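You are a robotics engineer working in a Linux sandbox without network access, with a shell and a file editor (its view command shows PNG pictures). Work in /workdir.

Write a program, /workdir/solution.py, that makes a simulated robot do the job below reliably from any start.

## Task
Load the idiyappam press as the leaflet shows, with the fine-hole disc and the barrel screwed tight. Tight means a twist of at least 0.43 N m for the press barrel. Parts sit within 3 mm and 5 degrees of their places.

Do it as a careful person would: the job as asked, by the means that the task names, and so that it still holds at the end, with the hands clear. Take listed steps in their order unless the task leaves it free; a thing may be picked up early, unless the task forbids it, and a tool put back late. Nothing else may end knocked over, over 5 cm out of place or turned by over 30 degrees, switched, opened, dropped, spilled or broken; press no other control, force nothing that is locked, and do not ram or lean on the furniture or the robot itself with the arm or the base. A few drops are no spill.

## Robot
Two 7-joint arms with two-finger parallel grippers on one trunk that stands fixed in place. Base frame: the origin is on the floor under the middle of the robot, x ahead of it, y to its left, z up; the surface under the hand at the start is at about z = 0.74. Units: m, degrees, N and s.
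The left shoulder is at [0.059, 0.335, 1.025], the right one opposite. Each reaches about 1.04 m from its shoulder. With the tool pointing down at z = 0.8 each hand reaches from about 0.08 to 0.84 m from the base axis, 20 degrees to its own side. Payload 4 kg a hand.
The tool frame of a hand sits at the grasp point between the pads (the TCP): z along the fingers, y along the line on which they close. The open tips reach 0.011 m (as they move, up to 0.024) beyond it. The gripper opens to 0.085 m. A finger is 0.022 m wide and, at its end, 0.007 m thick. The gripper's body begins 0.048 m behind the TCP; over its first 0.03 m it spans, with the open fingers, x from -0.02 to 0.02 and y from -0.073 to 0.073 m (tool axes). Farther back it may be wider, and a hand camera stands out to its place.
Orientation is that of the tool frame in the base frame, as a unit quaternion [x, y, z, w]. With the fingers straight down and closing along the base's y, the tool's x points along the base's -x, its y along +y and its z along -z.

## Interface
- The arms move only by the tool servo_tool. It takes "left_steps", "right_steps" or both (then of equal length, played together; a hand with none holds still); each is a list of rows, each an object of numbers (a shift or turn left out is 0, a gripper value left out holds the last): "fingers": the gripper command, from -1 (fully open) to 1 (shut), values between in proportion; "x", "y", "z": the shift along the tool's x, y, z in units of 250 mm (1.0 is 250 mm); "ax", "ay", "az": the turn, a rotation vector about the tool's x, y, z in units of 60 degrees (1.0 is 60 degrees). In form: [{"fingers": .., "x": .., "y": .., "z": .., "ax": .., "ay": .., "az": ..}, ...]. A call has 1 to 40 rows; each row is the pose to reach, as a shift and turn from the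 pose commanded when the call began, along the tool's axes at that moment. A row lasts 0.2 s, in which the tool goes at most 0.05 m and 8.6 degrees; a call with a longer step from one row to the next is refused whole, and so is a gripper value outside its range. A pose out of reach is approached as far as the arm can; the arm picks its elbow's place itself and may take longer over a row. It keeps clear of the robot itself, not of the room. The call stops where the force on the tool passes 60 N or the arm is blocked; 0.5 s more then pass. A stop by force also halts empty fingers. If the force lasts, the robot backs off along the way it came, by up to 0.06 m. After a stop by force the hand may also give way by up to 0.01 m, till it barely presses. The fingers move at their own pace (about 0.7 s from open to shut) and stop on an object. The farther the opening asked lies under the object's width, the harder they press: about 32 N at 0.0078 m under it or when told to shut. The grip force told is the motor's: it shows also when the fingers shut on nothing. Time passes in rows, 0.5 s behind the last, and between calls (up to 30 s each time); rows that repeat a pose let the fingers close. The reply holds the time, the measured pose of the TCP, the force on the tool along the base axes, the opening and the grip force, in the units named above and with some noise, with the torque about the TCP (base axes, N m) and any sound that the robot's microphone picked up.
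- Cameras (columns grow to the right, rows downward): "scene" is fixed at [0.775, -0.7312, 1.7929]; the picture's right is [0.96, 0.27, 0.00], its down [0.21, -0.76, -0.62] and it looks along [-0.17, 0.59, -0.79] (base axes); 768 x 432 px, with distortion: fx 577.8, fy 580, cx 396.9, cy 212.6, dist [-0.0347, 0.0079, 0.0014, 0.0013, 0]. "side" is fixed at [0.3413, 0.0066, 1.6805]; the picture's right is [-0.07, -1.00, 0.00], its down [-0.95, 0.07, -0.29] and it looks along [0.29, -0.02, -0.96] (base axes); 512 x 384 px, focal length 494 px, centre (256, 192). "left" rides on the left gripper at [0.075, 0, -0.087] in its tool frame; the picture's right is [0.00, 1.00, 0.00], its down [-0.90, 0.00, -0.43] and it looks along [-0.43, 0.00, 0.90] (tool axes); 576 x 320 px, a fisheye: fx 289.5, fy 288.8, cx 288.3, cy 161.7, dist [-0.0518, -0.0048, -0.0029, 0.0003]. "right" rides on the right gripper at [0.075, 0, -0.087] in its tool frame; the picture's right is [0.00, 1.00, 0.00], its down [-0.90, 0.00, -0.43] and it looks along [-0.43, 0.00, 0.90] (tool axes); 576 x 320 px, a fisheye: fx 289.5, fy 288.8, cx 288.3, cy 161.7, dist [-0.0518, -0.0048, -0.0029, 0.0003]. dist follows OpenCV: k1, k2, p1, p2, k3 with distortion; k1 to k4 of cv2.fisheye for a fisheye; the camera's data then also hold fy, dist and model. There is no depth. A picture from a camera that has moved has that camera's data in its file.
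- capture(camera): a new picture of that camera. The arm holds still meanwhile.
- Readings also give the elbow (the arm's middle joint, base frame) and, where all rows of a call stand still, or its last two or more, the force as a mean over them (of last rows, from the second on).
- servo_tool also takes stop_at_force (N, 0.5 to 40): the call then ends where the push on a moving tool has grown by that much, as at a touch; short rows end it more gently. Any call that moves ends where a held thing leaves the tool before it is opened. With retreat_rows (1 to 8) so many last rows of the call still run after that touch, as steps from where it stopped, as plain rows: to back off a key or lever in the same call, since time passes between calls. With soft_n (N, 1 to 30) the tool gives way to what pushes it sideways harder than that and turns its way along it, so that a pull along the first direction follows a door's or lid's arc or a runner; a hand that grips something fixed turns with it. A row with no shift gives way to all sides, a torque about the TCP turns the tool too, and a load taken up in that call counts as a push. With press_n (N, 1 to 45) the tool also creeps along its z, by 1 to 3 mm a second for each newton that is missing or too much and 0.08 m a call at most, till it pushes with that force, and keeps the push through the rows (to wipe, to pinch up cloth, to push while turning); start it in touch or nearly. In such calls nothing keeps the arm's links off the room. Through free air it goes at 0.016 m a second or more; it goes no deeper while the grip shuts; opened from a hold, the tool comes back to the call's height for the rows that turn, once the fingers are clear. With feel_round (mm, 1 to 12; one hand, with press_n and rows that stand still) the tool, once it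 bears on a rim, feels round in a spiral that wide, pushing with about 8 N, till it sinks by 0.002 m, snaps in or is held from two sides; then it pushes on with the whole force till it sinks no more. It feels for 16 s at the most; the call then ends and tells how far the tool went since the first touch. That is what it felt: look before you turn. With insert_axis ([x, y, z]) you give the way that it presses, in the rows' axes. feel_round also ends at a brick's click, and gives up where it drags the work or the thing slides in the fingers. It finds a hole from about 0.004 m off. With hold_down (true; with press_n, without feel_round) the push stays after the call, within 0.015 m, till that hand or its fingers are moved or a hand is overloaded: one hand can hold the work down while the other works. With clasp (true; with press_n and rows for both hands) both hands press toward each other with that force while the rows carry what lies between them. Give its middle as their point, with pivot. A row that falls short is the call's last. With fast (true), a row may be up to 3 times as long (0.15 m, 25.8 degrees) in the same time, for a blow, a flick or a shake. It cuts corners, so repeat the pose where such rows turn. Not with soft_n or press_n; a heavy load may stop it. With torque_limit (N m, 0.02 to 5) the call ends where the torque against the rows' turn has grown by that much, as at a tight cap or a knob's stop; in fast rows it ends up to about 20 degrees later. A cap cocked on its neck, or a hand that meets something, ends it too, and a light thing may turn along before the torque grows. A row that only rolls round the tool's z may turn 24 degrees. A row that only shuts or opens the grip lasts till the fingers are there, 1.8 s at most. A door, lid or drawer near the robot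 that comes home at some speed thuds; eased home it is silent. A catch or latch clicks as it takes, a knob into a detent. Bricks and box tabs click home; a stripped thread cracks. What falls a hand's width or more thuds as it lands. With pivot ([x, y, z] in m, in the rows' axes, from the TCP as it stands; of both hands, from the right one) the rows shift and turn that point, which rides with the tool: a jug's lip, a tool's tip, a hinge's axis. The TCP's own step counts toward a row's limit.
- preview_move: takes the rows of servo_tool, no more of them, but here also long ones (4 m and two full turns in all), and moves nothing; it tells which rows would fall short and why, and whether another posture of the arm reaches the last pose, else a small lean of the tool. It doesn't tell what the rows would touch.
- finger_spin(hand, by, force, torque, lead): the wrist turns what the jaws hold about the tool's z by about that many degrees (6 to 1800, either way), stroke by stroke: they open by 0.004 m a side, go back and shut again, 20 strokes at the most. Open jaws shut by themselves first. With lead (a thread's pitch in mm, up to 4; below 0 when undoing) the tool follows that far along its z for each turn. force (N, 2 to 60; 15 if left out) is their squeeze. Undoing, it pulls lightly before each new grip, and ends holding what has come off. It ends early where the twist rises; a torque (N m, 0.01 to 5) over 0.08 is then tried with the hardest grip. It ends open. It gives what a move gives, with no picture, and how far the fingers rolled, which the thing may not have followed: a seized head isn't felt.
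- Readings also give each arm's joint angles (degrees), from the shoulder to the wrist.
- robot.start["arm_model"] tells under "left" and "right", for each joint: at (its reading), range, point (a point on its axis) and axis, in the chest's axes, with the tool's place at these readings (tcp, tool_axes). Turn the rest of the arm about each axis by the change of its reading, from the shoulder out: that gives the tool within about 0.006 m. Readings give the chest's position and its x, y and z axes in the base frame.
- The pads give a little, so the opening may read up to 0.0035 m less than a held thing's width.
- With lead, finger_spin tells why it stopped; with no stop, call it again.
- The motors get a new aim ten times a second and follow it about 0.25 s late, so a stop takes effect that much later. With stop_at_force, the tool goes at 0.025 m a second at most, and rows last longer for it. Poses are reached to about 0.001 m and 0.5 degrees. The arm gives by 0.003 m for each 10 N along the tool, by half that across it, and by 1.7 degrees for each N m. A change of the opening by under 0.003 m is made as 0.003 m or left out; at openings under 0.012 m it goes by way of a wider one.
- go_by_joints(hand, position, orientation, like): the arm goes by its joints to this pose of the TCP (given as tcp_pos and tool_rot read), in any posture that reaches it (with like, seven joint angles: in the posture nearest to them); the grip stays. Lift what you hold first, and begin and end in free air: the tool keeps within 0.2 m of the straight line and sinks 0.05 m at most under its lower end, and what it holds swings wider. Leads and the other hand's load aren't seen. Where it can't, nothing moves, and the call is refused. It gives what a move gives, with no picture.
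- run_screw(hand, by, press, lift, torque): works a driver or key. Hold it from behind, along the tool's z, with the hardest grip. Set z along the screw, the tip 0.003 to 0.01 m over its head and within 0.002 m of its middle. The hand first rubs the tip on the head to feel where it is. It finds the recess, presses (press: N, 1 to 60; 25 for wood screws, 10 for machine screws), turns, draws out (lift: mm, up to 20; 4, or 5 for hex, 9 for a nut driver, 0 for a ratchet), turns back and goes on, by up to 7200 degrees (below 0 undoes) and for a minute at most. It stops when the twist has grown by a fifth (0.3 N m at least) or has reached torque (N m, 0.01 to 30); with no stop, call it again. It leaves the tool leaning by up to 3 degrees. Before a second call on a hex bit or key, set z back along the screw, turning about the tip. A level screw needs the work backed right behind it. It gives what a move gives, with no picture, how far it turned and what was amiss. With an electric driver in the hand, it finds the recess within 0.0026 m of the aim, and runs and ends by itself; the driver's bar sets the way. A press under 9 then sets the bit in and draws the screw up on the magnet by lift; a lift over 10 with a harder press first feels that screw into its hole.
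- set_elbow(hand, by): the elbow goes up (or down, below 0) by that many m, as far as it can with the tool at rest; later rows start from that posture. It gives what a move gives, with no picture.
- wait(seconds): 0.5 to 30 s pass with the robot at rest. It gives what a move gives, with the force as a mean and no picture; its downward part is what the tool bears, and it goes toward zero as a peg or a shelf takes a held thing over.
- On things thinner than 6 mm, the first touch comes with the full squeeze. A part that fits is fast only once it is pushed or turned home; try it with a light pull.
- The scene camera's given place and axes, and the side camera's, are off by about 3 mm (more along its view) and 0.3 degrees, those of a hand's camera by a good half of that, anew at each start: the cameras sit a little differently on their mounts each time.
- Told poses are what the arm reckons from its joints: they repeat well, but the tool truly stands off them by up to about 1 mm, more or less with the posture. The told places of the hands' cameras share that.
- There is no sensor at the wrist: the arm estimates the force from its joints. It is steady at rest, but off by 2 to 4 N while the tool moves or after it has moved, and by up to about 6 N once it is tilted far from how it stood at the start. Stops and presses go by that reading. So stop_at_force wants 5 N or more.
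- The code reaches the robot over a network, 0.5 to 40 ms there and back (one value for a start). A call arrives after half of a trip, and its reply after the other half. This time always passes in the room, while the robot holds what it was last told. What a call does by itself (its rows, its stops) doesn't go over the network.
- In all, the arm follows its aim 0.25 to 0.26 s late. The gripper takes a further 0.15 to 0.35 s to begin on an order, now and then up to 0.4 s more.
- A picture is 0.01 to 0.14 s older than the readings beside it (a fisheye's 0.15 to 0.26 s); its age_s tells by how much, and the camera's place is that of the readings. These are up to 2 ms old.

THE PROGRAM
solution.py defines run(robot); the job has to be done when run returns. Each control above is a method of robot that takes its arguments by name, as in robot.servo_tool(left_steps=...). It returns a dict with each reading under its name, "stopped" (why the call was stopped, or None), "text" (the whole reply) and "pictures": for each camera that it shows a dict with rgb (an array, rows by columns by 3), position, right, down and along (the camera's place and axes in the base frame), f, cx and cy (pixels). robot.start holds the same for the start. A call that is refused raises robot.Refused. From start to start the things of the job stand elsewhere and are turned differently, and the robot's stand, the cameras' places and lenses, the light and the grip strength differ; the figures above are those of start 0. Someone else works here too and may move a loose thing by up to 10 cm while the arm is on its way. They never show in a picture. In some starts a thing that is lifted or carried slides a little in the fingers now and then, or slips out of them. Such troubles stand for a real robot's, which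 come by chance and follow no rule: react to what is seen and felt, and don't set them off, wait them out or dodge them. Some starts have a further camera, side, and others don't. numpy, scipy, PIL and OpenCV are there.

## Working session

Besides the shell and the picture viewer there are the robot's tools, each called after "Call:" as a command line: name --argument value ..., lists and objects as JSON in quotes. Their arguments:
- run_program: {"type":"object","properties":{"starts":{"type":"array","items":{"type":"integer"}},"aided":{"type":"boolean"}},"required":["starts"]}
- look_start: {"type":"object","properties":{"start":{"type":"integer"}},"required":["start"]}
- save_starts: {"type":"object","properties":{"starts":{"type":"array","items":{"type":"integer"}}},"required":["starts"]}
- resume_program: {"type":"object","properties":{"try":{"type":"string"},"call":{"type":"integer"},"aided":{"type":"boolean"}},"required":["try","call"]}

Start 0 reads:
clock: 0.0
left_tcp_pos: [0.4793, 0.2561, 1.0686]
left_tool_rot: [-0.001, 1.0, 0.0, 0.0]
left_contact_force: [0.0, 0.0, 0.0]
left_moment: [0.0, 0.0, 0.0]
left_finger_gap: 0.0852
left_grip_force: 0.0
left_joint angles: [-11.4, 18.5, -29.9, 82.6, 9.2, 81.3, 161.3]
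left_elbow: [0.1869, 0.3621, 1.425]
right_tcp_pos: [0.4813, -0.2531, 1.072]
right_tool_rot: [0.0, 1.0, 0.0, 0.001]
right_contact_force: [0.0, 0.0, 0.0]
right_moment: [0.0, 0.0, 0.0]
right_finger_gap: 0.0852
right_grip_force: 0.0
right_joint angles: [-32.1, 31.8, -72.6, 81.0, 30.2, 88.6, 141.5]
right_elbow: [0.238, -0.453, 1.386]
chest position: [0.0002, 0.0001, 1.0248]
chest axes: [[1.0, 0.0004, 0.0], [-0.0004, 1.0, 0.0], [0.0, 0.0, 1.0]]
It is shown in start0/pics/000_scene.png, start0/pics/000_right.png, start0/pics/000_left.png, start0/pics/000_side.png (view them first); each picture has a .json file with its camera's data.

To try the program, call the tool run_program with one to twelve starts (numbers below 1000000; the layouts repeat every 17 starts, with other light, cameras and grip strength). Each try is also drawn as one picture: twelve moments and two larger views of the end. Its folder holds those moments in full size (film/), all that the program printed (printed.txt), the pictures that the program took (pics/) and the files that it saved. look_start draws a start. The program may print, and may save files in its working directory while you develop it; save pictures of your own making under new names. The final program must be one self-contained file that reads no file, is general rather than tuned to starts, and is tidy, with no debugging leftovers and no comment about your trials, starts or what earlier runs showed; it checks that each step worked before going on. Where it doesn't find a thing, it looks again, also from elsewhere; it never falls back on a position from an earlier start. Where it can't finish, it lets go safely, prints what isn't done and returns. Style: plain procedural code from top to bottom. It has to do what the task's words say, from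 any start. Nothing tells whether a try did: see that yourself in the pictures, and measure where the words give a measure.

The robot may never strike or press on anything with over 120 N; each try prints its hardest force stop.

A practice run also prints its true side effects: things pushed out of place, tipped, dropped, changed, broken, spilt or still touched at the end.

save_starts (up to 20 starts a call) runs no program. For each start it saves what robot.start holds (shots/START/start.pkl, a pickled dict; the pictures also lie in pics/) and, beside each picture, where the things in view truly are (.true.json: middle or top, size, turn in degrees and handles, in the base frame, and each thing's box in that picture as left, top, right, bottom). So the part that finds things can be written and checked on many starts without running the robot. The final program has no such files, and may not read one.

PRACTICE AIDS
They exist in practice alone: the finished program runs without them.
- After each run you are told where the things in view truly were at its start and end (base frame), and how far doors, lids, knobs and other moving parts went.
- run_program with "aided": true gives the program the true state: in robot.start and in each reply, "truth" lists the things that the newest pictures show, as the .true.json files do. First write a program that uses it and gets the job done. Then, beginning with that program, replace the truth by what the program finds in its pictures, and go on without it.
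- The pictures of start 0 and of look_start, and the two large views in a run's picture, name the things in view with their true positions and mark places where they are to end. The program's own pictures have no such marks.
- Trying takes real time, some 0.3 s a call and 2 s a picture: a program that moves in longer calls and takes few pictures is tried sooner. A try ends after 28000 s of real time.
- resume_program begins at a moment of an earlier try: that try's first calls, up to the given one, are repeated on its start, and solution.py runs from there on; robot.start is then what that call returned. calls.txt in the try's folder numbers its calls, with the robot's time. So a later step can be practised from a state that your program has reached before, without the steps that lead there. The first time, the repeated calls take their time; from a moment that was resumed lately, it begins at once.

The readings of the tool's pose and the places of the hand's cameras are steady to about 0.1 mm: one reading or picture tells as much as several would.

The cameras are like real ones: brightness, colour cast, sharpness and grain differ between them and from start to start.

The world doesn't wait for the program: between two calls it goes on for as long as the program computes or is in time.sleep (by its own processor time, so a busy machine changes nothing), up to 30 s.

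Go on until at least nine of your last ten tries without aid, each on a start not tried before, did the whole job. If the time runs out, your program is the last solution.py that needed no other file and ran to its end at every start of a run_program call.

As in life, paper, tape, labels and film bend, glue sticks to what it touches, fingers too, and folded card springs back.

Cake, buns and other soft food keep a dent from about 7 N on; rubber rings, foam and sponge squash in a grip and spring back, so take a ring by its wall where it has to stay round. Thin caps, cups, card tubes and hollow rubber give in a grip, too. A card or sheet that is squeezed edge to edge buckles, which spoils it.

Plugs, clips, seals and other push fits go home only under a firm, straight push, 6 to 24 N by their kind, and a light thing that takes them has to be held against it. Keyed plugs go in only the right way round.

```bash
cd /workdir && ls -laR . | head -50 && cat start0/pics/*.json && nproc && free -g && python3 -V
```

```text
.:
total 16
drwxr-xr-x  4 agent agent 4096 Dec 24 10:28 .
drwxr-xr-x 22 root  root  4096 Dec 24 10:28 ..
drwxr-xr-x  2 agent agent 4096 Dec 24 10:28 pics
drwxr-xr-x  3 agent agent 4096 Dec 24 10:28 start0

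./pics:
total 8
drwxr-xr-x 2 agent agent 4096 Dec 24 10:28 .
drwxr-xr-x 4 agent agent 4096 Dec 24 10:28 ..

./start0:
total 12
drwxr-xr-x 3 agent agent 4096 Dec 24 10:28 .
drwxr-xr-x 4 agent agent 4096 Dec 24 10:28 ..
drwxr-xr-x 2 agent agent 4096 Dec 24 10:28 pics

./start0/pics:
total 1240
drwxr-xr-x 2 agent agent   4096 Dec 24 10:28 .
drwxr-xr-x 3 agent agent   4096 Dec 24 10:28 ..
-rw-r--r-- 1 agent agent    273 Jan  1  1970 000_left.json
-rw-r--r-- 1 agent agent 291417 Jan  1  1970 000_left.png
-rw-r--r-- 1 agent agent    274 Jan  1  1970 000_right.json
-rw-r--r-- 1 agent agent 234577 Jan  1  1970 000_right.png
-rw-r--r-- 1 agent agent    274 Jan  1  1970 000_scene.json
-rw-r--r-- 1 agent agent 473765 Jan  1  1970 000_scene.png
-rw-r--r-- 1 agent agent    198 Jan  1  1970 000_side.json
-rw-r--r-- 1 agent agent 234404 Jan  1  1970 000_side.png
{"position": [0.4053, 0.2561, 1.1552], "right": [-0.0022, 1.0, 0.0015], "down": [0.9021, 0.0012, 0.4316], "along": [0.4316, 0.0023, -0.9021], "f": 289.5, "cx": 288.3, "cy": 161.7, "fy": 288.8, "dist": [-0.0518, -0.0048, -0.0029, 0.0003], "model": "fisheye", "age_s": 0.215}{"position": [0.4066, -0.2528, 1.1609], "right": [-0.0002, 1.0, 0.0021], "down": [0.9018, -0.0007, 0.4322], "along": [0.4322, 0.002, -0.9018], "f": 289.5, "cx": 288.3, "cy": 161.7, "fy": 288.8, "dist": [-0.0518, -0.0048, -0.0029, 0.0003], "model": "fisheye", "age_s": 0.216}{"position": [0.775, -0.7312, 1.7929], "right": [0.9626, 0.2711, 0.0], "down": [0.2136, -0.7586, -0.6156], "along": [-0.1669, 0.5925, -0.7881], "f": 577.8, "cx": 396.9, "cy": 212.6, "fy": 580.0, "dist": [-0.0347, 0.0079, 0.0014, 0.0013, 0], "model": "radial", "age_s": 0.04}{"position": [0.3413, 0.0066, 1.6805], "right": [-0.0728, -0.9973, 0.0], "down": [-0.9542, 0.0696, -0.2909], "along": [0.2901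, -0.0212, -0.9568], "f": 493.9, "cx": 256.0, "cy": 192.0, "age_s": 0.02}2
               total        used        free      shared  buff/cache   available
Mem:               3           0           3           0           0           3
Swap:              0           0           0
Python 3.13.15
```

View /workdir/start0/pics/000_scene.png

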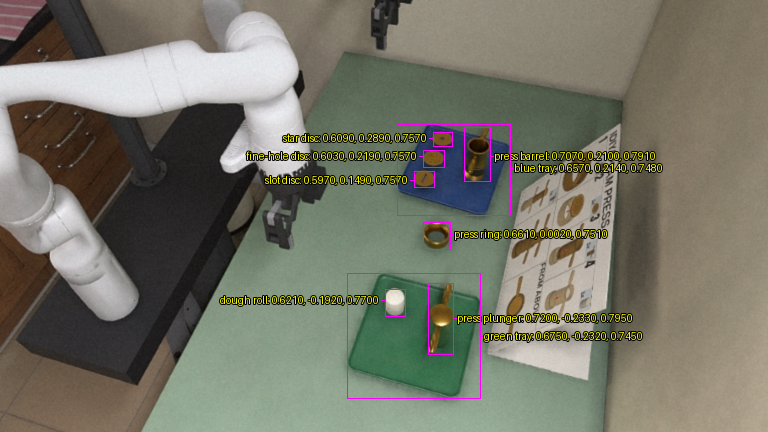

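View /workdir/start0/pics/000_side.png

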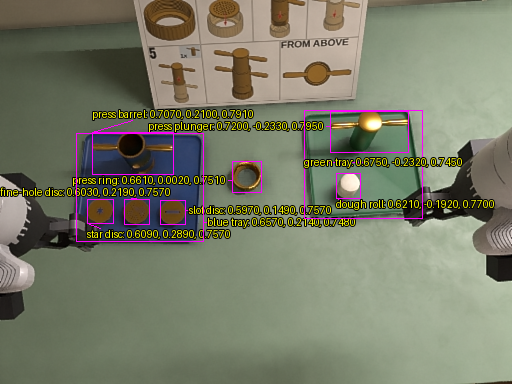

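View /workdir/start0/pics/000_left.png

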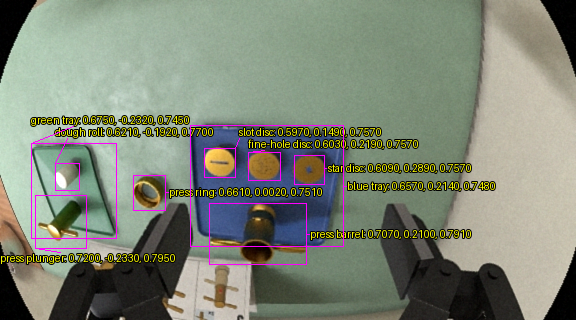

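View /workdir/start0/pics/000_right.png

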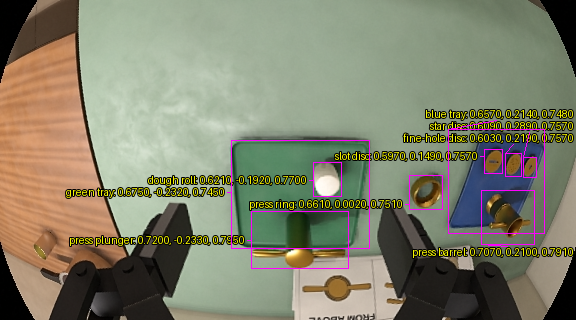

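Call:
save_starts --starts '[0,1,2,3,4,5,6,7,8,9,10,11,12,13,14,15,16]'

```text
shots/0: start.pkl, pics/000_scene.true.json, pics/000_right.true.json, pics/000_left.true.json, pics/000_side.true.json
shots/1: start.pkl, pics/000_scene.true.json, pics/000_right.true.json, pics/000_left.true.json, pics/000_side.true.json
shots/2: start.pkl, pics/000_scene.true.json, pics/000_right.true.json, pics/000_left.true.json, pics/000_side.true.json
shots/3: start.pkl, pics/000_scene.true.json, pics/000_right.true.json, pics/000_left.true.json, pics/000_side.true.json
shots/4: start.pkl, pics/000_scene.true.json, pics/000_right.true.json, pics/000_left.true.json, pics/000_side.true.json
shots/5: start.pkl, pics/000_scene.true.json, pics/000_right.true.json, pics/000_left.true.json, pics/000_side.true.json
shots/6: start.pkl, pics/000_scene.true.json, pics/000_right.true.json, pics/000_left.true.json, pics/000_side.true.json
shots/7: start.pkl, pics/000_scene.true.json, pics/000_right.true.json, pics/000_left.true.json, pics/000_side.true.json
shots/8: start.pkl, pics/000_scene.true.json, pics/000_right.true.json, pics/000_left.true.json, pics/000_side.true.json
shots/9: start.pkl, pics/000_scene.true.json, pics/000_right.true.json, pics/000_left.true.json, pics/000_side.true.json
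shots/10: start.pkl, pics/000_scene.true.json, pics/000_right.true.json, pics/000_left.true.json, pics/000_side.true.json
shots/11: start.pkl, pics/000_scene.true.json, pics/000_right.true.json, pics/000_left.true.json, pics/000_side.true.json
shots/12: start.pkl, pics/000_scene.true.json, pics/000_right.true.json, pics/000_left.true.json, pics/000_side.true.json
shots/13: start.pkl, pics/000_scene.true.json, pics/000_right.true.json, pics/000_left.true.json, pics/000_side.true.json
shots/14: start.pkl, pics/000_scene.true.json, pics/000_right.true.json, pics/000_left.true.json, pics/000_side.true.json
shots/15: start.pkl, pics/000_scene.true.json, pics/000_right.true.json, pics/000_left.true.json, pics/000_side.true.json
shots/16: start.pkl, pics/000_scene.true.json, pics/000_right.true.json, pics/000_left.true.json, pics/000_side.true.json
```

```bash
cd /workdir && ls shots/0 shots/0/pics && cat shots/0/pics/000_scene.true.json && python3 -c "
import pickle
s=pickle.load(open('shots/0/start.pkl','rb'))
for k,v in s.items():
    if k=='pictures':
        for c,p in v.items(): print(c,{a:(b if a!='rgb' else b.shape) for a,b in p.items()})
    else: print(k,repr(v))
"; pip list 2>/dev/null
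```

```text
shots/0:
pics
start.pkl

shots/0/pics:
000_left.json
000_left.png
000_left.true.json
000_right.json
000_right.png
000_right.true.json
000_scene.json
000_scene.png
000_scene.true.json
000_side.json
000_side.png
000_side.true.json
{"time_s": 0.0, "things": [{"name": "press ring", "centre": [0.661, 0.002, 0.751], "size": [0.059, 0.059, 0.022], "yaw": -84.0, "tilt": 0, "foot_top_z": [0.74, 0.762], "box": [423, 222, 450, 249]}, {"name": "fine-hole disc", "centre": [0.603, 0.219, 0.757], "size": [0.049, 0.049, 0.002], "yaw": -95.0, "tilt": 0, "foot_top_z": [0.756, 0.758], "box": [423, 150, 444, 167]}, {"name": "dough roll", "centre": [0.621, -0.192, 0.77], "size": [0.038, 0.038, 0.052], "yaw": -91.0, "tilt": 0, "foot_top_z": [0.744, 0.796], "box": [385, 289, 405, 316]}, {"name": "press plunger", "centre": [0.72, -0.233, 0.795], "size": [0.145, 0.042, 0.102], "yaw": -91.0, "tilt": 0, "foot_top_z": [0.744, 0.846], "box": [428, 283, 453, 354]}, {"name": "press barrel", "centre": [0.707, 0.21, 0.791], "size": [0.149, 0.05, 0.095], "yaw": -95.0, "tilt": 0, "foot_top_z": [0.744, 0.839], "box": [464, 127, 490, 181]}, {"name": "star disc", "centre": [0.609, 0.289, 0.757], "size": [0.049, 0.049, 0.002], "yaw": -95.0, "tilt": 0, "foot_top_z": [0.756, 0.758], "box": [433, 132, 452, 146]}, {"name": "slot disc", "centre": [0.597, 0.149, 0.757], "size": [0.049, 0.049, 0.002], "yaw": -95.0, "tilt": 0, "foot_top_z": [0.756, 0.758], "box": [414, 171, 434, 187]}, {"name": "blue tray", "centre": [0.657, 0.214, 0.748], "size": [0.24, 0.22, 0.016], "yaw": -95.0, "tilt": 0, "foot_top_z": [0.74, 0.756], "box": [397, 124, 510, 215]}, {"name": "green tray", "centre": [0.675, -0.232, 0.745], "size": [0.22, 0.22, 0.011], "yaw": -91.0, "tilt": 0, "foot_top_z": [0.74, 0.751], "box": [347, 273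, 480, 398]}]}stopped None
text 'clock: 0.0\nleft_tcp_pos: [0.4793, 0.2561, 1.0686]\nleft_tool_rot: [-0.001, 1.0, 0.0, 0.0]\nleft_contact_force: [0.0, 0.0, 0.0]\nleft_moment: [0.0, 0.0, 0.0]\nleft_finger_gap: 0.0852\nleft_grip_force: 0.0\nleft_joint angles: [-11.4, 18.5, -29.9, 82.6, 9.2, 81.3, 161.3]\nleft_elbow: [0.1869, 0.3621, 1.425]\nright_tcp_pos: [0.4813, -0.2531, 1.072]\nright_tool_rot: [0.0, 1.0, 0.0, 0.001]\nright_contact_force: [0.0, 0.0, 0.0]\nright_moment: [0.0, 0.0, 0.0]\nright_finger_gap: 0.0852\nright_grip_force: 0.0\nright_joint angles: [-32.1, 31.8, -72.6, 81.0, 30.2, 88.6, 141.5]\nright_elbow: [0.238, -0.453, 1.386]\nchest position: [0.0002, 0.0001, 1.0248]\nchest axes: [[1.0, 0.0004, 0.0], [-0.0004, 1.0, 0.0], [0.0, 0.0, 1.0]]'
clock 0.0
left_tcp_pos [0.4793, 0.2561, 1.0686]
left_tool_rot [-0.001, 1.0, 0.0, 0.0]
left_contact_force [0.0, 0.0, 0.0]
left_moment [0.0, 0.0, 0.0]
left_finger_gap 0.0852
left_grip_force 0.0
left_joint angles [-11.4, 18.5, -29.9, 82.6, 9.2, 81.3, 161.3]
left_elbow [0.1869, 0.3621, 1.425]
right_tcp_pos [0.4813, -0.2531, 1.072]
right_tool_rot [0.0, 1.0, 0.0, 0.001]
right_contact_force [0.0, 0.0, 0.0]
right_moment [0.0, 0.0, 0.0]
right_finger_gap 0.0852
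right_grip_force 0.0
right_joint angles [-32.1, 31.8, -72.6, 81.0, 30.2, 88.6, 141.5]
right_elbow [0.238, -0.453, 1.386]
chest position [0.0002, 0.0001, 1.0248]
chest axes [[1.0, 0.0004, 0.0], [-0.0004, 1.0, 0.0], [0.0, 0.0, 1.0]]
scene {'position': array([ 0.775 , -0.7312,  1.7929]), 'right': array([0.9626, 0.2711, 0.    ]), 'down': array([ 0.2136, -0.7586, -0.6156]), 'along': array([-0.1669,  0.5925, -0.7881]), 'f': 577.8, 'cx': 396.9, 'cy': 212.6, 'fy': 580.0, 'dist': array([-0.0347,  0.0079,  0.0014,  0.0013,  0.    ]), 'model': 'radial', 'age_s': 0.04, 'rgb': (432, 768, 3)}
right {'position': array([ 0.4066, -0.2528,  1.1609]), 'right': array([-2.0e-04,  1.0e+00,  2.1e-03]), 'down': array([ 9.018e-01, -7.000e-04,  4.322e-01]), 'along': array([ 0.4322,  0.002 , -0.9018]), 'f': 289.5, 'cx': 288.3, 'cy': 161.7, 'fy': 288.8, 'dist': array([-0.0518, -0.0048, -0.0029,  0.0003]), 'model': 'fisheye', 'age_s': 0.216, 'rgb': (320, 576, 3)}
left {'position': array([0.4053, 0.2561, 1.1552]), 'right': array([-0.0022,  1.    ,  0.0015]), 'down': array([0.9021, 0.0012, 0.4316]), 'along': array([ 0.4316,  0.0023, -0.9021]), 'f': 289.5, 'cx': 288.3, 'cy': 161.7, 'fy': 288.8, 'dist': array([-0.0518, -0.0048, -0.0029,  0.0003]), 'model': 'fisheye', 'age_s': 0.215, 'rgb': (320, 576, 3)}
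side {'position': array([0.3413, 0.0066, 1.6805]), 'right': array([-0.0728, -0.9973,  0.    ]), 'down': array([-0.9542,  0.0696, -0.2909]), 'along': array([ 0.2901, -0.0212, -0.9568]), 'f': 493.9, 'cx': 256.0, 'cy': 192.0, 'age_s': 0.02, 'rgb': (384, 512, 3)}
arm_model {'left': {'at': [-11.35, 18.54, -29.91, 82.62, 9.24, 81.25, 161.27], 'range': [[-175.0, 175.0], [-126.0, 126.0], [-175.0, 175.0], [2.0, 145.0], [-175.0, 175.0], [-117.0, 117.0], [-175.0, 175.0]], 'point': [[0.06, 0.33, -0.1284], [0.0589, 0.3353, 0.0], [0.1233, 0.3547, 0.1995], [0.187, 0.3618, 0.3999], [0.3803, 0.2899, 0.3693], [0.4795, 0.2562, 0.3533], [0.4795, 0.256, 0.1858]], 'axis': [[0.0, 0.0, -1.0], [-0.1968, 0.9804, 0.0], [0.3118, 0.0626, 0.9481], [0.2929, 0.9429, -0.1586], [0.9364, -0.3164, -0.1517], [0.3201, 0.9474, 0.0002], [0.0004, 0.0, -1.0]], 'slides': [False, False, False, False, False, False, False], 'tcp': [0.4795, 0.2561, 0.0438], 'tool_axes': [[-1.0, -0.001, -0.0004], [-0.001, 1.0, 0.0], [0.0004, 0.0, -1.0]]}, 'right': {'at': [-32.08, 31.81, -72.59, 81.04, 30.23, 88.6, 141.52], 'range': [[-175.0, 175.0], [-126.0, 126.0], [-175.0, 175.0], [2.0, 145.0], [-175.0, 175.0], [-117.0, 117.0], [-175.0, 175.0]], 'point': [[0.06, -0.33, -0.1284], [0.0571, -0.3346, 0.0], [0.1477, -0.3988, 0.1788], [0.2383, -0.4534, 0.3608], [0.3981, -0.3194, 0.3591], [0.4809, -0.2535, 0.3566], [0.481, -0.2533, 0.1892]], 'axis': [[0.0, 0.0, 1.0], [0.5311, 0.8473, 0.0], [-0.4466, 0.2799, -0.8498], [-0.5282, 0.6842, 0.5029], [-0.783, -0.6216, 0.0234], [-0.6218, 0.7832, -0.0004], [-0.0011, -0.0003, 1.0]], 'slides': [False, False, False, False, False, False, False], 'tcp': [0.4812, -0.2532, 0.0471], 'tool_axes': [[-1.0, 0.0006, -0.0011], [0.0006, 1.0, 0.0003], [0.0011, 0.0003, -1.0]]}}
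```

```bash
cd /workdir && python3 -c "
import json
for i in range(17):
    t=json.load(open(f'shots/{i}/pics/000_scene.true.json'))
    print(i, t if i<0 else '')
    for o in (t if isinstance(t,list) else t.get('things',t)):
        print('   ',{k:v for k,v in o.items() if k!='box'})
"
```

```text
0 
    {'name': 'press ring', 'centre': [0.661, 0.002, 0.751], 'size': [0.059, 0.059, 0.022], 'yaw': -84.0, 'tilt': 0, 'foot_top_z': [0.74, 0.762]}
    {'name': 'fine-hole disc', 'centre': [0.603, 0.219, 0.757], 'size': [0.049, 0.049, 0.002], 'yaw': -95.0, 'tilt': 0, 'foot_top_z': [0.756, 0.758]}
    {'name': 'dough roll', 'centre': [0.621, -0.192, 0.77], 'size': [0.038, 0.038, 0.052], 'yaw': -91.0, 'tilt': 0, 'foot_top_z': [0.744, 0.796]}
    {'name': 'press plunger', 'centre': [0.72, -0.233, 0.795], 'size': [0.145, 0.042, 0.102], 'yaw': -91.0, 'tilt': 0, 'foot_top_z': [0.744, 0.846]}
    {'name': 'press barrel', 'centre': [0.707, 0.21, 0.791], 'size': [0.149, 0.05, 0.095], 'yaw': -95.0, 'tilt': 0, 'foot_top_z': [0.744, 0.839]}
    {'name': 'star disc', 'centre': [0.609, 0.289, 0.757], 'size': [0.049, 0.049, 0.002], 'yaw': -95.0, 'tilt': 0, 'foot_top_z': [0.756, 0.758]}
    {'name': 'slot disc', 'centre': [0.597, 0.149, 0.757], 'size': [0.049, 0.049, 0.002], 'yaw': -95.0, 'tilt': 0, 'foot_top_z': [0.756, 0.758]}
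    {'name': 'blue tray', 'centre': [0.657, 0.214, 0.748], 'size': [0.24, 0.22, 0.016], 'yaw': -95.0, 'tilt': 0, 'foot_top_z': [0.74, 0.756]}
    {'name': 'green tray', 'centre': [0.675, -0.232, 0.745], 'size': [0.22, 0.22, 0.011], 'yaw': -91.0, 'tilt': 0, 'foot_top_z': [0.74, 0.751]}
1 
    {'name': 'press ring', 'centre': [0.598, -0.039, 0.751], 'size': [0.059, 0.059, 0.022], 'yaw': -112.0, 'tilt': 0, 'foot_top_z': [0.74, 0.762]}
    {'name': 'fine-hole disc', 'centre': [0.551, 0.213, 0.757], 'size': [0.049, 0.049, 0.002], 'yaw': -95.0, 'tilt': 0, 'foot_top_z': [0.756, 0.758]}
    {'name': 'dough roll', 'centre': [0.561, -0.189, 0.77], 'size': [0.038, 0.038, 0.052], 'yaw': -102.0, 'tilt': 0, 'foot_top_z': [0.744, 0.796]}
    {'name': 'press plunger', 'centre': [0.65, -0.248, 0.795], 'size': [0.145, 0.042, 0.102], 'yaw': -102.0, 'tilt': 0, 'foot_top_z': [0.744, 0.846]}
    {'name': 'press barrel', 'centre': [0.656, 0.203, 0.791], 'size': [0.149, 0.05, 0.095], 'yaw': -95.0, 'tilt': 0, 'foot_top_z': [0.744, 0.839]}
    {'name': 'slot disc', 'centre': [0.545, 0.143, 0.757], 'size': [0.049, 0.049, 0.002], 'yaw': -95.0, 'tilt': 0, 'foot_top_z': [0.756, 0.758]}
    {'name': 'star disc', 'centre': [0.557, 0.282, 0.757], 'size': [0.049, 0.049, 0.002], 'yaw': -95.0, 'tilt': 0, 'foot_top_z': [0.756, 0.758]}
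    {'name': 'blue tray', 'centre': [0.606, 0.208, 0.748], 'size': [0.24, 0.22, 0.016], 'yaw': -95.0, 'tilt': 0, 'foot_top_z': [0.74, 0.756]}
    {'name': 'green tray', 'centre': [0.606, -0.239, 0.745], 'size': [0.22, 0.22, 0.011], 'yaw': -102.0, 'tilt': 0, 'foot_top_z': [0.74, 0.751]}
    {'name': 'leaflet', 'centre': [0.856, -0.051, 0.873], 'size': [0.42, 0.193, 0.265], 'yaw': -91.0, 'tilt': 0, 'foot_top_z': [0.74, 1.005]}
2 
    {'name': 'press ring', 'centre': [0.597, 0.052, 0.751], 'size': [0.059, 0.059, 0.022], 'yaw': -105.0, 'tilt': 0, 'foot_top_z': [0.74, 0.762]}
    {'name': 'fine-hole disc', 'centre': [0.566, 0.242, 0.757], 'size': [0.049, 0.049, 0.002], 'yaw': -91.0, 'tilt': 0, 'foot_top_z': [0.756, 0.758]}
    {'name': 'dough roll', 'centre': [0.559, -0.142, 0.77], 'size': [0.038, 0.038, 0.052], 'yaw': -92.0, 'tilt': 0, 'foot_top_z': [0.744, 0.796]}
    {'name': 'press plunger', 'centre': [0.657, -0.186, 0.795], 'size': [0.145, 0.042, 0.102], 'yaw': -92.0, 'tilt': 0, 'foot_top_z': [0.744, 0.846]}
    {'name': 'press barrel', 'centre': [0.671, 0.24, 0.791], 'size': [0.149, 0.05, 0.095], 'yaw': -91.0, 'tilt': 0, 'foot_top_z': [0.744, 0.839]}
    {'name': 'star disc', 'centre': [0.567, 0.312, 0.757], 'size': [0.049, 0.049, 0.002], 'yaw': -91.0, 'tilt': 0, 'foot_top_z': [0.756, 0.758]}
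    {'name': 'blue tray', 'centre': [0.621, 0.241, 0.748], 'size': [0.24, 0.22, 0.016], 'yaw': -91.0, 'tilt': 0, 'foot_top_z': [0.74, 0.756]}
    {'name': 'slot disc', 'centre': [0.564, 0.172, 0.757], 'size': [0.049, 0.049, 0.002], 'yaw': -91.0, 'tilt': 0, 'foot_top_z': [0.756, 0.758]}
    {'name': 'green tray', 'centre': [0.612, -0.184, 0.745], 'size': [0.22, 0.22, 0.011], 'yaw': -92.0, 'tilt': 0, 'foot_top_z': [0.74, 0.751]}
3 
    {'name': 'press ring', 'centre': [0.652, -0.071, 0.751], 'size': [0.059, 0.059, 0.022], 'yaw': -88.0, 'tilt': 0, 'foot_top_z': [0.74, 0.762]}
    {'name': 'fine-hole disc', 'centre': [0.593, 0.16, 0.757], 'size': [0.049, 0.049, 0.002], 'yaw': -88.0, 'tilt': 0, 'foot_top_z': [0.756, 0.758]}
    {'name': 'dough roll', 'centre': [0.603, -0.259, 0.77], 'size': [0.038, 0.038, 0.052], 'yaw': -95.0, 'tilt': 0, 'foot_top_z': [0.744, 0.796]}
    {'name': 'press plunger', 'centre': [0.699, -0.308, 0.795], 'size': [0.145, 0.042, 0.102], 'yaw': -95.0, 'tilt': 0, 'foot_top_z': [0.744, 0.846]}
    {'name': 'press barrel', 'centre': [0.698, 0.163, 0.791], 'size': [0.149, 0.05, 0.095], 'yaw': -88.0, 'tilt': 0, 'foot_top_z': [0.744, 0.839]}
    {'name': 'star disc', 'centre': [0.59, 0.23, 0.757], 'size': [0.049, 0.049, 0.002], 'yaw': -88.0, 'tilt': 0, 'foot_top_z': [0.756, 0.758]}
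    {'name': 'slot disc', 'centre': [0.595, 0.09, 0.757], 'size': [0.049, 0.049, 0.002], 'yaw': -88.0, 'tilt': 0, 'foot_top_z': [0.756, 0.758]}
    {'name': 'green tray', 'centre': [0.654, -0.304, 0.745], 'size': [0.22, 0.22, 0.011], 'yaw': -95.0, 'tilt': 0, 'foot_top_z': [0.74, 0.751]}
    {'name': 'blue tray', 'centre': [0.648, 0.162, 0.748], 'size': [0.24, 0.22, 0.016], 'yaw': -88.0, 'tilt': 0, 'foot_top_z': [0.74, 0.756]}
4 
    {'name': 'press ring', 'centre': [0.645, 0.004, 0.751], 'size': [0.059, 0.059, 0.022], 'yaw': -89.0, 'tilt': 0, 'foot_top_z': [0.74, 0.762]}
    {'name': 'fine-hole disc', 'centre': [0.602, 0.178, 0.757], 'size': [0.049, 0.049, 0.002], 'yaw': -80.0, 'tilt': 0, 'foot_top_z': [0.756, 0.758]}
    {'name': 'dough roll', 'centre': [0.603, -0.19, 0.77], 'size': [0.038, 0.038, 0.052], 'yaw': -88.0, 'tilt': 0, 'foot_top_z': [0.744, 0.796]}
    {'name': 'press plunger', 'centre': [0.704, -0.226, 0.795], 'size': [0.145, 0.042, 0.102], 'yaw': -88.0, 'tilt': 0, 'foot_top_z': [0.744, 0.846]}
    {'name': 'press barrel', 'centre': [0.705, 0.196, 0.791], 'size': [0.149, 0.05, 0.095], 'yaw': -80.0, 'tilt': 0, 'foot_top_z': [0.744, 0.839]}
    {'name': 'star disc', 'centre': [0.59, 0.247, 0.757], 'size': [0.049, 0.049, 0.002], 'yaw': -80.0, 'tilt': 0, 'foot_top_z': [0.756, 0.758]}
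    {'name': 'slot disc', 'centre': [0.614, 0.109, 0.757], 'size': [0.049, 0.049, 0.002], 'yaw': -80.0, 'tilt': 0, 'foot_top_z': [0.756, 0.758]}
    {'name': 'blue tray', 'centre': [0.656, 0.187, 0.748], 'size': [0.24, 0.22, 0.016], 'yaw': -80.0, 'tilt': 0, 'foot_top_z': [0.74, 0.756]}
    {'name': 'green tray', 'centre': [0.659, -0.228, 0.745], 'size': [0.22, 0.22, 0.011], 'yaw': -88.0, 'tilt': 0, 'foot_top_z': [0.74, 0.751]}
5 
    {'name': 'press ring', 'centre': [0.645, 0.0, 0.751], 'size': [0.059, 0.059, 0.022], 'yaw': -82.0, 'tilt': 0, 'foot_top_z': [0.74, 0.762]}
    {'name': 'fine-hole disc', 'centre': [0.596, 0.191, 0.757], 'size': [0.049, 0.049, 0.002], 'yaw': -76.0, 'tilt': 0, 'foot_top_z': [0.756, 0.758]}
    {'name': 'dough roll', 'centre': [0.612, -0.196, 0.77], 'size': [0.038, 0.038, 0.052], 'yaw': -88.0, 'tilt': 0, 'foot_top_z': [0.744, 0.796]}
    {'name': 'press plunger', 'centre': [0.714, -0.232, 0.795], 'size': [0.145, 0.042, 0.102], 'yaw': -88.0, 'tilt': 0, 'foot_top_z': [0.744, 0.846]}
    {'name': 'press barrel', 'centre': [0.698, 0.216, 0.791], 'size': [0.149, 0.05, 0.095], 'yaw': -76.0, 'tilt': 0, 'foot_top_z': [0.744, 0.839]}
    {'name': 'green tray', 'centre': [0.669, -0.234, 0.745], 'size': [0.22, 0.22, 0.011], 'yaw': -88.0, 'tilt': 0, 'foot_top_z': [0.74, 0.751]}
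    {'name': 'star disc', 'centre': [0.579, 0.259, 0.757], 'size': [0.049, 0.049, 0.002], 'yaw': -76.0, 'tilt': 0, 'foot_top_z': [0.756, 0.758]}
    {'name': 'slot disc', 'centre': [0.613, 0.123, 0.757], 'size': [0.049, 0.049, 0.002], 'yaw': -76.0, 'tilt': 0, 'foot_top_z': [0.756, 0.758]}
    {'name': 'blue tray', 'centre': [0.649, 0.204, 0.748], 'size': [0.24, 0.22, 0.016], 'yaw': -76.0, 'tilt': 0, 'foot_top_z': [0.74, 0.756]}
6 
    {'name': 'press ring', 'centre': [0.711, -0.038, 0.751], 'size': [0.059, 0.059, 0.022], 'yaw': -109.0, 'tilt': 0, 'foot_top_z': [0.74, 0.762]}
    {'name': 'fine-hole disc', 'centre': [0.65, 0.216, 0.757], 'size': [0.049, 0.049, 0.002], 'yaw': -105.0, 'tilt': 0, 'foot_top_z': [0.756, 0.758]}
    {'name': 'dough roll', 'centre': [0.667, -0.18, 0.77], 'size': [0.038, 0.038, 0.052], 'yaw': -93.0, 'tilt': 0, 'foot_top_z': [0.744, 0.796]}
    {'name': 'press plunger', 'centre': [0.765, -0.226, 0.795], 'size': [0.145, 0.042, 0.102], 'yaw': -93.0, 'tilt': 0, 'foot_top_z': [0.744, 0.846]}
    {'name': 'press barrel', 'centre': [0.751, 0.189, 0.791], 'size': [0.149, 0.05, 0.095], 'yaw': -105.0, 'tilt': 0, 'foot_top_z': [0.744, 0.839]}
    {'name': 'slot disc', 'centre': [0.631, 0.148, 0.757], 'size': [0.049, 0.049, 0.002], 'yaw': -105.0, 'tilt': 0, 'foot_top_z': [0.756, 0.758]}
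    {'name': 'star disc', 'centre': [0.668, 0.284, 0.757], 'size': [0.049, 0.049, 0.002], 'yaw': -105.0, 'tilt': 0, 'foot_top_z': [0.756, 0.758]}
    {'name': 'blue tray', 'centre': [0.703, 0.202, 0.748], 'size': [0.24, 0.22, 0.016], 'yaw': -105.0, 'tilt': 0, 'foot_top_z': [0.74, 0.756]}
    {'name': 'green tray', 'centre': [0.72, -0.224, 0.745], 'size': [0.22, 0.22, 0.011], 'yaw': -93.0, 'tilt': 0, 'foot_top_z': [0.74, 0.751]}
7 
    {'name': 'press ring', 'centre': [0.577, -0.037, 0.751], 'size': [0.059, 0.059, 0.022], 'yaw': -115.0, 'tilt': 0, 'foot_top_z': [0.74, 0.762]}
    {'name': 'fine-hole disc', 'centre': [0.556, 0.187, 0.757], 'size': [0.049, 0.049, 0.002], 'yaw': -87.0, 'tilt': 0, 'foot_top_z': [0.756, 0.758]}
    {'name': 'dough roll', 'centre': [0.564, -0.188, 0.77], 'size': [0.038, 0.038, 0.052], 'yaw': -100.0, 'tilt': 0, 'foot_top_z': [0.744, 0.796]}
    {'name': 'press plunger', 'centre': [0.656, -0.244, 0.795], 'size': [0.145, 0.042, 0.102], 'yaw': -100.0, 'tilt': 0, 'foot_top_z': [0.744, 0.846]}
    {'name': 'press barrel', 'centre': [0.66, 0.192, 0.791], 'size': [0.149, 0.05, 0.095], 'yaw': -87.0, 'tilt': 0, 'foot_top_z': [0.744, 0.839]}
    {'name': 'slot disc', 'centre': [0.559, 0.117, 0.757], 'size': [0.049, 0.049, 0.002], 'yaw': -87.0, 'tilt': 0, 'foot_top_z': [0.756, 0.758]}
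    {'name': 'star disc', 'centre': [0.552, 0.257, 0.757], 'size': [0.049, 0.049, 0.002], 'yaw': -87.0, 'tilt': 0, 'foot_top_z': [0.756, 0.758]}
    {'name': 'blue tray', 'centre': [0.611, 0.19, 0.748], 'size': [0.24, 0.22, 0.016], 'yaw': -87.0, 'tilt': 0, 'foot_top_z': [0.74, 0.756]}
    {'name': 'green tray', 'centre': [0.612, -0.237, 0.745], 'size': [0.22, 0.22, 0.011], 'yaw': -100.0, 'tilt': 0, 'foot_top_z': [0.74, 0.751]}
8 
    {'name': 'press ring', 'centre': [0.66, -0.072, 0.751], 'size': [0.059, 0.059, 0.022], 'yaw': -95.0, 'tilt': 0, 'foot_top_z': [0.74, 0.762]}
    {'name': 'fine-hole disc', 'centre': [0.59, 0.14, 0.757], 'size': [0.049, 0.049, 0.002], 'yaw': -97.0, 'tilt': 0, 'foot_top_z': [0.756, 0.758]}
    {'name': 'dough roll', 'centre': [0.603, -0.249, 0.77], 'size': [0.038, 0.038, 0.052], 'yaw': -91.0, 'tilt': 0, 'foot_top_z': [0.744, 0.796]}
    {'name': 'press plunger', 'centre': [0.702, -0.29, 0.795], 'size': [0.145, 0.042, 0.102], 'yaw': -91.0, 'tilt': 0, 'foot_top_z': [0.744, 0.846]}
    {'name': 'press barrel', 'centre': [0.694, 0.128, 0.791], 'size': [0.149, 0.05, 0.095], 'yaw': -97.0, 'tilt': 0, 'foot_top_z': [0.744, 0.839]}
    {'name': 'slot disc', 'centre': [0.581, 0.071, 0.757], 'size': [0.049, 0.049, 0.002], 'yaw': -97.0, 'tilt': 0, 'foot_top_z': [0.756, 0.758]}
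    {'name': 'star disc', 'centre': [0.598, 0.21, 0.757], 'size': [0.049, 0.049, 0.002], 'yaw': -97.0, 'tilt': 0, 'foot_top_z': [0.756, 0.758]}
    {'name': 'green tray', 'centre': [0.657, -0.29, 0.745], 'size': [0.22, 0.22, 0.011], 'yaw': -91.0, 'tilt': 0, 'foot_top_z': [0.74, 0.751]}
    {'name': 'blue tray', 'centre': [0.644, 0.134, 0.748], 'size': [0.24, 0.22, 0.016], 'yaw': -97.0, 'tilt': 0, 'foot_top_z': [0.74, 0.756]}
9 
    {'name': 'press ring', 'centre': [0.652, 0.045, 0.751], 'size': [0.059, 0.059, 0.022], 'yaw': -77.0, 'tilt': 0, 'foot_top_z': [0.74, 0.762]}
    {'name': 'fine-hole disc', 'centre': [0.608, 0.253, 0.757], 'size': [0.049, 0.049, 0.002], 'yaw': -86.0, 'tilt': 0, 'foot_top_z': [0.756, 0.758]}
    {'name': 'dough roll', 'centre': [0.612, -0.15, 0.77], 'size': [0.038, 0.038, 0.052], 'yaw': -102.0, 'tilt': 0, 'foot_top_z': [0.744, 0.796]}
    {'name': 'press plunger', 'centre': [0.702, -0.209, 0.795], 'size': [0.145, 0.042, 0.102], 'yaw': -102.0, 'tilt': 0, 'foot_top_z': [0.744, 0.846]}
    {'name': 'press barrel', 'centre': [0.712, 0.261, 0.791], 'size': [0.149, 0.05, 0.095], 'yaw': -86.0, 'tilt': 0, 'foot_top_z': [0.744, 0.839]}
    {'name': 'slot disc', 'centre': [0.613, 0.183, 0.757], 'size': [0.049, 0.049, 0.002], 'yaw': -86.0, 'tilt': 0, 'foot_top_z': [0.756, 0.758]}
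    {'name': 'green tray', 'centre': [0.658, -0.2, 0.745], 'size': [0.22, 0.22, 0.011], 'yaw': -102.0, 'tilt': 0, 'foot_top_z': [0.74, 0.751]}
    {'name': 'star disc', 'centre': [0.602, 0.323, 0.757], 'size': [0.049, 0.049, 0.002], 'yaw': -86.0, 'tilt': 0, 'foot_top_z': [0.756, 0.758]}
    {'name': 'blue tray', 'centre': [0.662, 0.257, 0.748], 'size': [0.24, 0.22, 0.016], 'yaw': -86.0, 'tilt': 0, 'foot_top_z': [0.74, 0.756]}
10 
    {'name': 'press ring', 'centre': [0.696, -0.036, 0.751], 'size': [0.059, 0.059, 0.022], 'yaw': -84.0, 'tilt': 0, 'foot_top_z': [0.74, 0.762]}
    {'name': 'fine-hole disc', 'centre': [0.658, 0.185, 0.757], 'size': [0.049, 0.049, 0.002], 'yaw': -83.0, 'tilt': 0, 'foot_top_z': [0.756, 0.758]}
    {'name': 'dough roll', 'centre': [0.668, -0.196, 0.77], 'size': [0.038, 0.038, 0.052], 'yaw': -91.0, 'tilt': 0, 'foot_top_z': [0.744, 0.796]}
    {'name': 'press plunger', 'centre': [0.767, -0.237, 0.795], 'size': [0.145, 0.042, 0.102], 'yaw': -91.0, 'tilt': 0, 'foot_top_z': [0.744, 0.846]}
    {'name': 'press barrel', 'centre': [0.762, 0.198, 0.791], 'size': [0.149, 0.05, 0.095], 'yaw': -83.0, 'tilt': 0, 'foot_top_z': [0.744, 0.839]}
    {'name': 'star disc', 'centre': [0.649, 0.254, 0.757], 'size': [0.049, 0.049, 0.002], 'yaw': -83.0, 'tilt': 0, 'foot_top_z': [0.756, 0.758]}
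    {'name': 'slot disc', 'centre': [0.666, 0.115, 0.757], 'size': [0.049, 0.049, 0.002], 'yaw': -83.0, 'tilt': 0, 'foot_top_z': [0.756, 0.758]}
    {'name': 'blue tray', 'centre': [0.712, 0.192, 0.748], 'size': [0.24, 0.22, 0.016], 'yaw': -83.0, 'tilt': 0, 'foot_top_z': [0.74, 0.756]}
    {'name': 'green tray', 'centre': [0.722, -0.236, 0.745], 'size': [0.22, 0.22, 0.011], 'yaw': -91.0, 'tilt': 0, 'foot_top_z': [0.74, 0.751]}
11 
    {'name': 'press ring', 'centre': [0.661, -0.079, 0.751], 'size': [0.059, 0.059, 0.022], 'yaw': -104.0, 'tilt': 0, 'foot_top_z': [0.74, 0.762]}
    {'name': 'fine-hole disc', 'centre': [0.6, 0.117, 0.757], 'size': [0.049, 0.049, 0.002], 'yaw': -77.0, 'tilt': 0, 'foot_top_z': [0.756, 0.758]}
    {'name': 'dough roll', 'centre': [0.607, -0.247, 0.77], 'size': [0.038, 0.038, 0.052], 'yaw': -89.0, 'tilt': 0, 'foot_top_z': [0.744, 0.796]}
    {'name': 'press plunger', 'centre': [0.708, -0.285, 0.795], 'size': [0.145, 0.042, 0.102], 'yaw': -89.0, 'tilt': 0, 'foot_top_z': [0.744, 0.846]}
    {'name': 'press barrel', 'centre': [0.702, 0.141, 0.791], 'size': [0.149, 0.05, 0.095], 'yaw': -77.0, 'tilt': 0, 'foot_top_z': [0.744, 0.839]}
    {'name': 'star disc', 'centre': [0.584, 0.185, 0.757], 'size': [0.049, 0.049, 0.002], 'yaw': -77.0, 'tilt': 0, 'foot_top_z': [0.756, 0.758]}
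    {'name': 'slot disc', 'centre': [0.616, 0.049, 0.757], 'size': [0.049, 0.049, 0.002], 'yaw': -77.0, 'tilt': 0, 'foot_top_z': [0.756, 0.758]}
    {'name': 'blue tray', 'centre': [0.653, 0.129, 0.748], 'size': [0.24, 0.22, 0.016], 'yaw': -77.0, 'tilt': 0, 'foot_top_z': [0.74, 0.756]}
    {'name': 'green tray', 'centre': [0.663, -0.286, 0.745], 'size': [0.22, 0.22, 0.011], 'yaw': -89.0, 'tilt': 0, 'foot_top_z': [0.74, 0.751]}
    {'name': 'leaflet', 'centre': [0.924, -0.045, 0.873], 'size': [0.42, 0.193, 0.265], 'yaw': -93.0, 'tilt': 0, 'foot_top_z': [0.74, 1.005]}
12 
    {'name': 'press ring', 'centre': [0.665, -0.065, 0.751], 'size': [0.059, 0.059, 0.022], 'yaw': -92.0, 'tilt': 0, 'foot_top_z': [0.74, 0.762]}
    {'name': 'fine-hole disc', 'centre': [0.602, 0.174, 0.757], 'size': [0.049, 0.049, 0.002], 'yaw': -103.0, 'tilt': 0, 'foot_top_z': [0.756, 0.758]}
    {'name': 'dough roll', 'centre': [0.582, -0.245, 0.77], 'size': [0.038, 0.038, 0.052], 'yaw': -74.0, 'tilt': 0, 'foot_top_z': [0.744, 0.796]}
    {'name': 'press plunger', 'centre': [0.689, -0.255, 0.795], 'size': [0.145, 0.042, 0.102], 'yaw': -74.0, 'tilt': 0, 'foot_top_z': [0.744, 0.846]}
    {'name': 'press barrel', 'centre': [0.705, 0.151, 0.791], 'size': [0.149, 0.05, 0.095], 'yaw': -103.0, 'tilt': 0, 'foot_top_z': [0.744, 0.839]}
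    {'name': 'slot disc', 'centre': [0.587, 0.106, 0.757], 'size': [0.049, 0.049, 0.002], 'yaw': -103.0, 'tilt': 0, 'foot_top_z': [0.756, 0.758]}
    {'name': 'star disc', 'centre': [0.618, 0.243, 0.757], 'size': [0.049, 0.049, 0.002], 'yaw': -103.0, 'tilt': 0, 'foot_top_z': [0.756, 0.758]}
    {'name': 'blue tray', 'centre': [0.656, 0.162, 0.748], 'size': [0.24, 0.22, 0.016], 'yaw': -103.0, 'tilt': 0, 'foot_top_z': [0.74, 0.756]}
    {'name': 'green tray', 'centre': [0.646, -0.268, 0.745], 'size': [0.22, 0.22, 0.011], 'yaw': -74.0, 'tilt': 0, 'foot_top_z': [0.74, 0.751]}
13 
    {'name': 'press ring', 'centre': [0.633, -0.03, 0.751], 'size': [0.059, 0.059, 0.022], 'yaw': -75.0, 'tilt': 0, 'foot_top_z': [0.74, 0.762]}
    {'name': 'fine-hole disc', 'centre': [0.604, 0.21, 0.757], 'size': [0.049, 0.049, 0.002], 'yaw': -94.0, 'tilt': 0, 'foot_top_z': [0.756, 0.758]}
    {'name': 'dough roll', 'centre': [0.607, -0.187, 0.77], 'size': [0.038, 0.038, 0.052], 'yaw': -99.0, 'tilt': 0, 'foot_top_z': [0.744, 0.796]}
    {'name': 'press plunger', 'centre': [0.699, -0.242, 0.795], 'size': [0.145, 0.042, 0.102], 'yaw': -99.0, 'tilt': 0, 'foot_top_z': [0.744, 0.846]}
    {'name': 'press barrel', 'centre': [0.709, 0.202, 0.791], 'size': [0.149, 0.05, 0.095], 'yaw': -94.0, 'tilt': 0, 'foot_top_z': [0.744, 0.839]}
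    {'name': 'green tray', 'centre': [0.655, -0.235, 0.745], 'size': [0.22, 0.22, 0.011], 'yaw': -99.0, 'tilt': 0, 'foot_top_z': [0.74, 0.751]}
    {'name': 'star disc', 'centre': [0.61, 0.28, 0.757], 'size': [0.049, 0.049, 0.002], 'yaw': -94.0, 'tilt': 0, 'foot_top_z': [0.756, 0.758]}
    {'name': 'slot disc', 'centre': [0.599, 0.14, 0.757], 'size': [0.049, 0.049, 0.002], 'yaw': -94.0, 'tilt': 0, 'foot_top_z': [0.756, 0.758]}
    {'name': 'blue tray', 'centre': [0.659, 0.206, 0.748], 'size': [0.24, 0.22, 0.016], 'yaw': -94.0, 'tilt': 0, 'foot_top_z': [0.74, 0.756]}
14 
    {'name': 'press ring', 'centre': [0.694, 0.087, 0.751], 'size': [0.059, 0.059, 0.022], 'yaw': -105.0, 'tilt': 0, 'foot_top_z': [0.74, 0.762]}
    {'name': 'fine-hole disc', 'centre': [0.645, 0.326, 0.757], 'size': [0.049, 0.049, 0.002], 'yaw': -97.0, 'tilt': 0, 'foot_top_z': [0.756, 0.758]}
    {'name': 'dough roll', 'centre': [0.65, -0.096, 0.77], 'size': [0.038, 0.038, 0.052], 'yaw': -81.0, 'tilt': 0, 'foot_top_z': [0.744, 0.796]}
    {'name': 'press plunger', 'centre': [0.756, -0.12, 0.795], 'size': [0.145, 0.042, 0.102], 'yaw': -81.0, 'tilt': 0, 'foot_top_z': [0.744, 0.846]}
    {'name': 'press barrel', 'centre': [0.749, 0.312, 0.791], 'size': [0.149, 0.05, 0.095], 'yaw': -97.0, 'tilt': 0, 'foot_top_z': [0.744, 0.839]}
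    {'name': 'slot disc', 'centre': [0.636, 0.256, 0.757], 'size': [0.049, 0.049, 0.002], 'yaw': -97.0, 'tilt': 0, 'foot_top_z': [0.756, 0.758]}
    {'name': 'star disc', 'centre': [0.654, 0.395, 0.757], 'size': [0.049, 0.049, 0.002], 'yaw': -97.0, 'tilt': 0, 'foot_top_z': [0.756, 0.758]}
    {'name': 'green tray', 'centre': [0.711, -0.127, 0.745], 'size': [0.22, 0.22, 0.011], 'yaw': -81.0, 'tilt': 0, 'foot_top_z': [0.74, 0.751]}
    {'name': 'blue tray', 'centre': [0.7, 0.319, 0.748], 'size': [0.24, 0.22, 0.016], 'yaw': -97.0, 'tilt': 0, 'foot_top_z': [0.74, 0.756]}
15 
    {'name': 'press ring', 'centre': [0.684, 0.081, 0.751], 'size': [0.059, 0.059, 0.022], 'yaw': -100.0, 'tilt': 0, 'foot_top_z': [0.74, 0.762]}
    {'name': 'fine-hole disc', 'centre': [0.645, 0.326, 0.757], 'size': [0.049, 0.049, 0.002], 'yaw': -95.0, 'tilt': 0, 'foot_top_z': [0.756, 0.758]}
    {'name': 'dough roll', 'centre': [0.642, -0.075, 0.77], 'size': [0.038, 0.038, 0.052], 'yaw': -87.0, 'tilt': 0, 'foot_top_z': [0.744, 0.796]}
    {'name': 'press plunger', 'centre': [0.744, -0.11, 0.795], 'size': [0.145, 0.042, 0.102], 'yaw': -87.0, 'tilt': 0, 'foot_top_z': [0.744, 0.846]}
    {'name': 'press barrel', 'centre': [0.749, 0.317, 0.791], 'size': [0.149, 0.05, 0.095], 'yaw': -95.0, 'tilt': 0, 'foot_top_z': [0.744, 0.839]}
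    {'name': 'slot disc', 'centre': [0.639, 0.257, 0.757], 'size': [0.049, 0.049, 0.002], 'yaw': -95.0, 'tilt': 0, 'foot_top_z': [0.756, 0.758]}
    {'name': 'star disc', 'centre': [0.651, 0.396, 0.757], 'size': [0.049, 0.049, 0.002], 'yaw': -95.0, 'tilt': 0, 'foot_top_z': [0.756, 0.758]}
    {'name': 'blue tray', 'centre': [0.699, 0.322, 0.748], 'size': [0.24, 0.22, 0.016], 'yaw': -95.0, 'tilt': 0, 'foot_top_z': [0.74, 0.756]}
    {'name': 'green tray', 'centre': [0.699, -0.112, 0.745], 'size': [0.22, 0.22, 0.011], 'yaw': -87.0, 'tilt': 0, 'foot_top_z': [0.74, 0.751]}
16 
    {'name': 'press ring', 'centre': [0.568, 0.011, 0.751], 'size': [0.059, 0.059, 0.022], 'yaw': -83.0, 'tilt': 0, 'foot_top_z': [0.74, 0.762]}
    {'name': 'fine-hole disc', 'centre': [0.552, 0.23, 0.757], 'size': [0.049, 0.049, 0.002], 'yaw': -87.0, 'tilt': 0, 'foot_top_z': [0.756, 0.758]}
    {'name': 'dough roll', 'centre': [0.564, -0.14, 0.77], 'size': [0.038, 0.038, 0.052], 'yaw': -93.0, 'tilt': 0, 'foot_top_z': [0.744, 0.796]}
    {'name': 'press plunger', 'centre': [0.661, -0.186, 0.795], 'size': [0.145, 0.042, 0.102], 'yaw': -93.0, 'tilt': 0, 'foot_top_z': [0.744, 0.846]}
    {'name': 'press barrel', 'centre': [0.657, 0.236, 0.791], 'size': [0.149, 0.05, 0.095], 'yaw': -87.0, 'tilt': 0, 'foot_top_z': [0.744, 0.839]}
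    {'name': 'slot disc', 'centre': [0.556, 0.16, 0.757], 'size': [0.049, 0.049, 0.002], 'yaw': -87.0, 'tilt': 0, 'foot_top_z': [0.756, 0.758]}
    {'name': 'star disc', 'centre': [0.549, 0.3, 0.757], 'size': [0.049, 0.049, 0.002], 'yaw': -87.0, 'tilt': 0, 'foot_top_z': [0.756, 0.758]}
    {'name': 'blue tray', 'centre': [0.607, 0.233, 0.748], 'size': [0.24, 0.22, 0.016], 'yaw': -87.0, 'tilt': 0, 'foot_top_z': [0.74, 0.756]}
    {'name': 'green tray', 'centre': [0.617, -0.183, 0.745], 'size': [0.22, 0.22, 0.011], 'yaw': -93.0, 'tilt': 0, 'foot_top_z': [0.74, 0.751]}
    {'name': 'leaflet', 'centre': [0.854, 0.028, 0.873], 'size': [0.42, 0.193, 0.265], 'yaw': -92.0, 'tilt': 0, 'foot_top_z': [0.74, 1.005]}
```

```bash
cd /workdir && mkdir -p v && python3 -c "
import cv2,numpy as np
ims=[cv2.imread(f'shots/{i}/pics/000_side.png') for i in range(17)]
print([im.shape for im in ims])
ims=[cv2.resize(im,(512,384)) for im in ims[:12]]
cv2.imwrite('v/side.png',np.vstack([np.hstack(ims[r*4:r*4+4]) for r in range(3)]))
ims=[cv2.imread(f'shots/{i}/pics/000_scene.png') for i in range(17)]
print([im.shape for im in ims])
ims=[cv2.resize(im,(640,360)) for im in ims[:12]]
cv2.imwrite('v/scene.png',np.vstack([np.hstack(ims[r*3:r*3+3]) for r in range(4)]))
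"
```

```text
[(384, 512, 3), (384, 512, 3), (384, 512, 3), (384, 512, 3), (384, 512, 3), (384, 512, 3), (384, 512, 3), (384, 512, 3), (384, 512, 3), (384, 512, 3), (384, 512, 3), (384, 512, 3), (384, 512, 3), (384, 512, 3), (384, 512, 3), (384, 512, 3), (384, 512, 3)]
[(432, 768, 3), (432, 768, 3), (432, 768, 3), (432, 768, 3), (432, 768, 3), (432, 768, 3), (432, 768, 3), (432, 768, 3), (432, 768, 3), (432, 768, 3), (432, 768, 3), (432, 768, 3), (432, 768, 3), (432, 768, 3), (432, 768, 3), (432, 768, 3), (432, 768, 3)]
```

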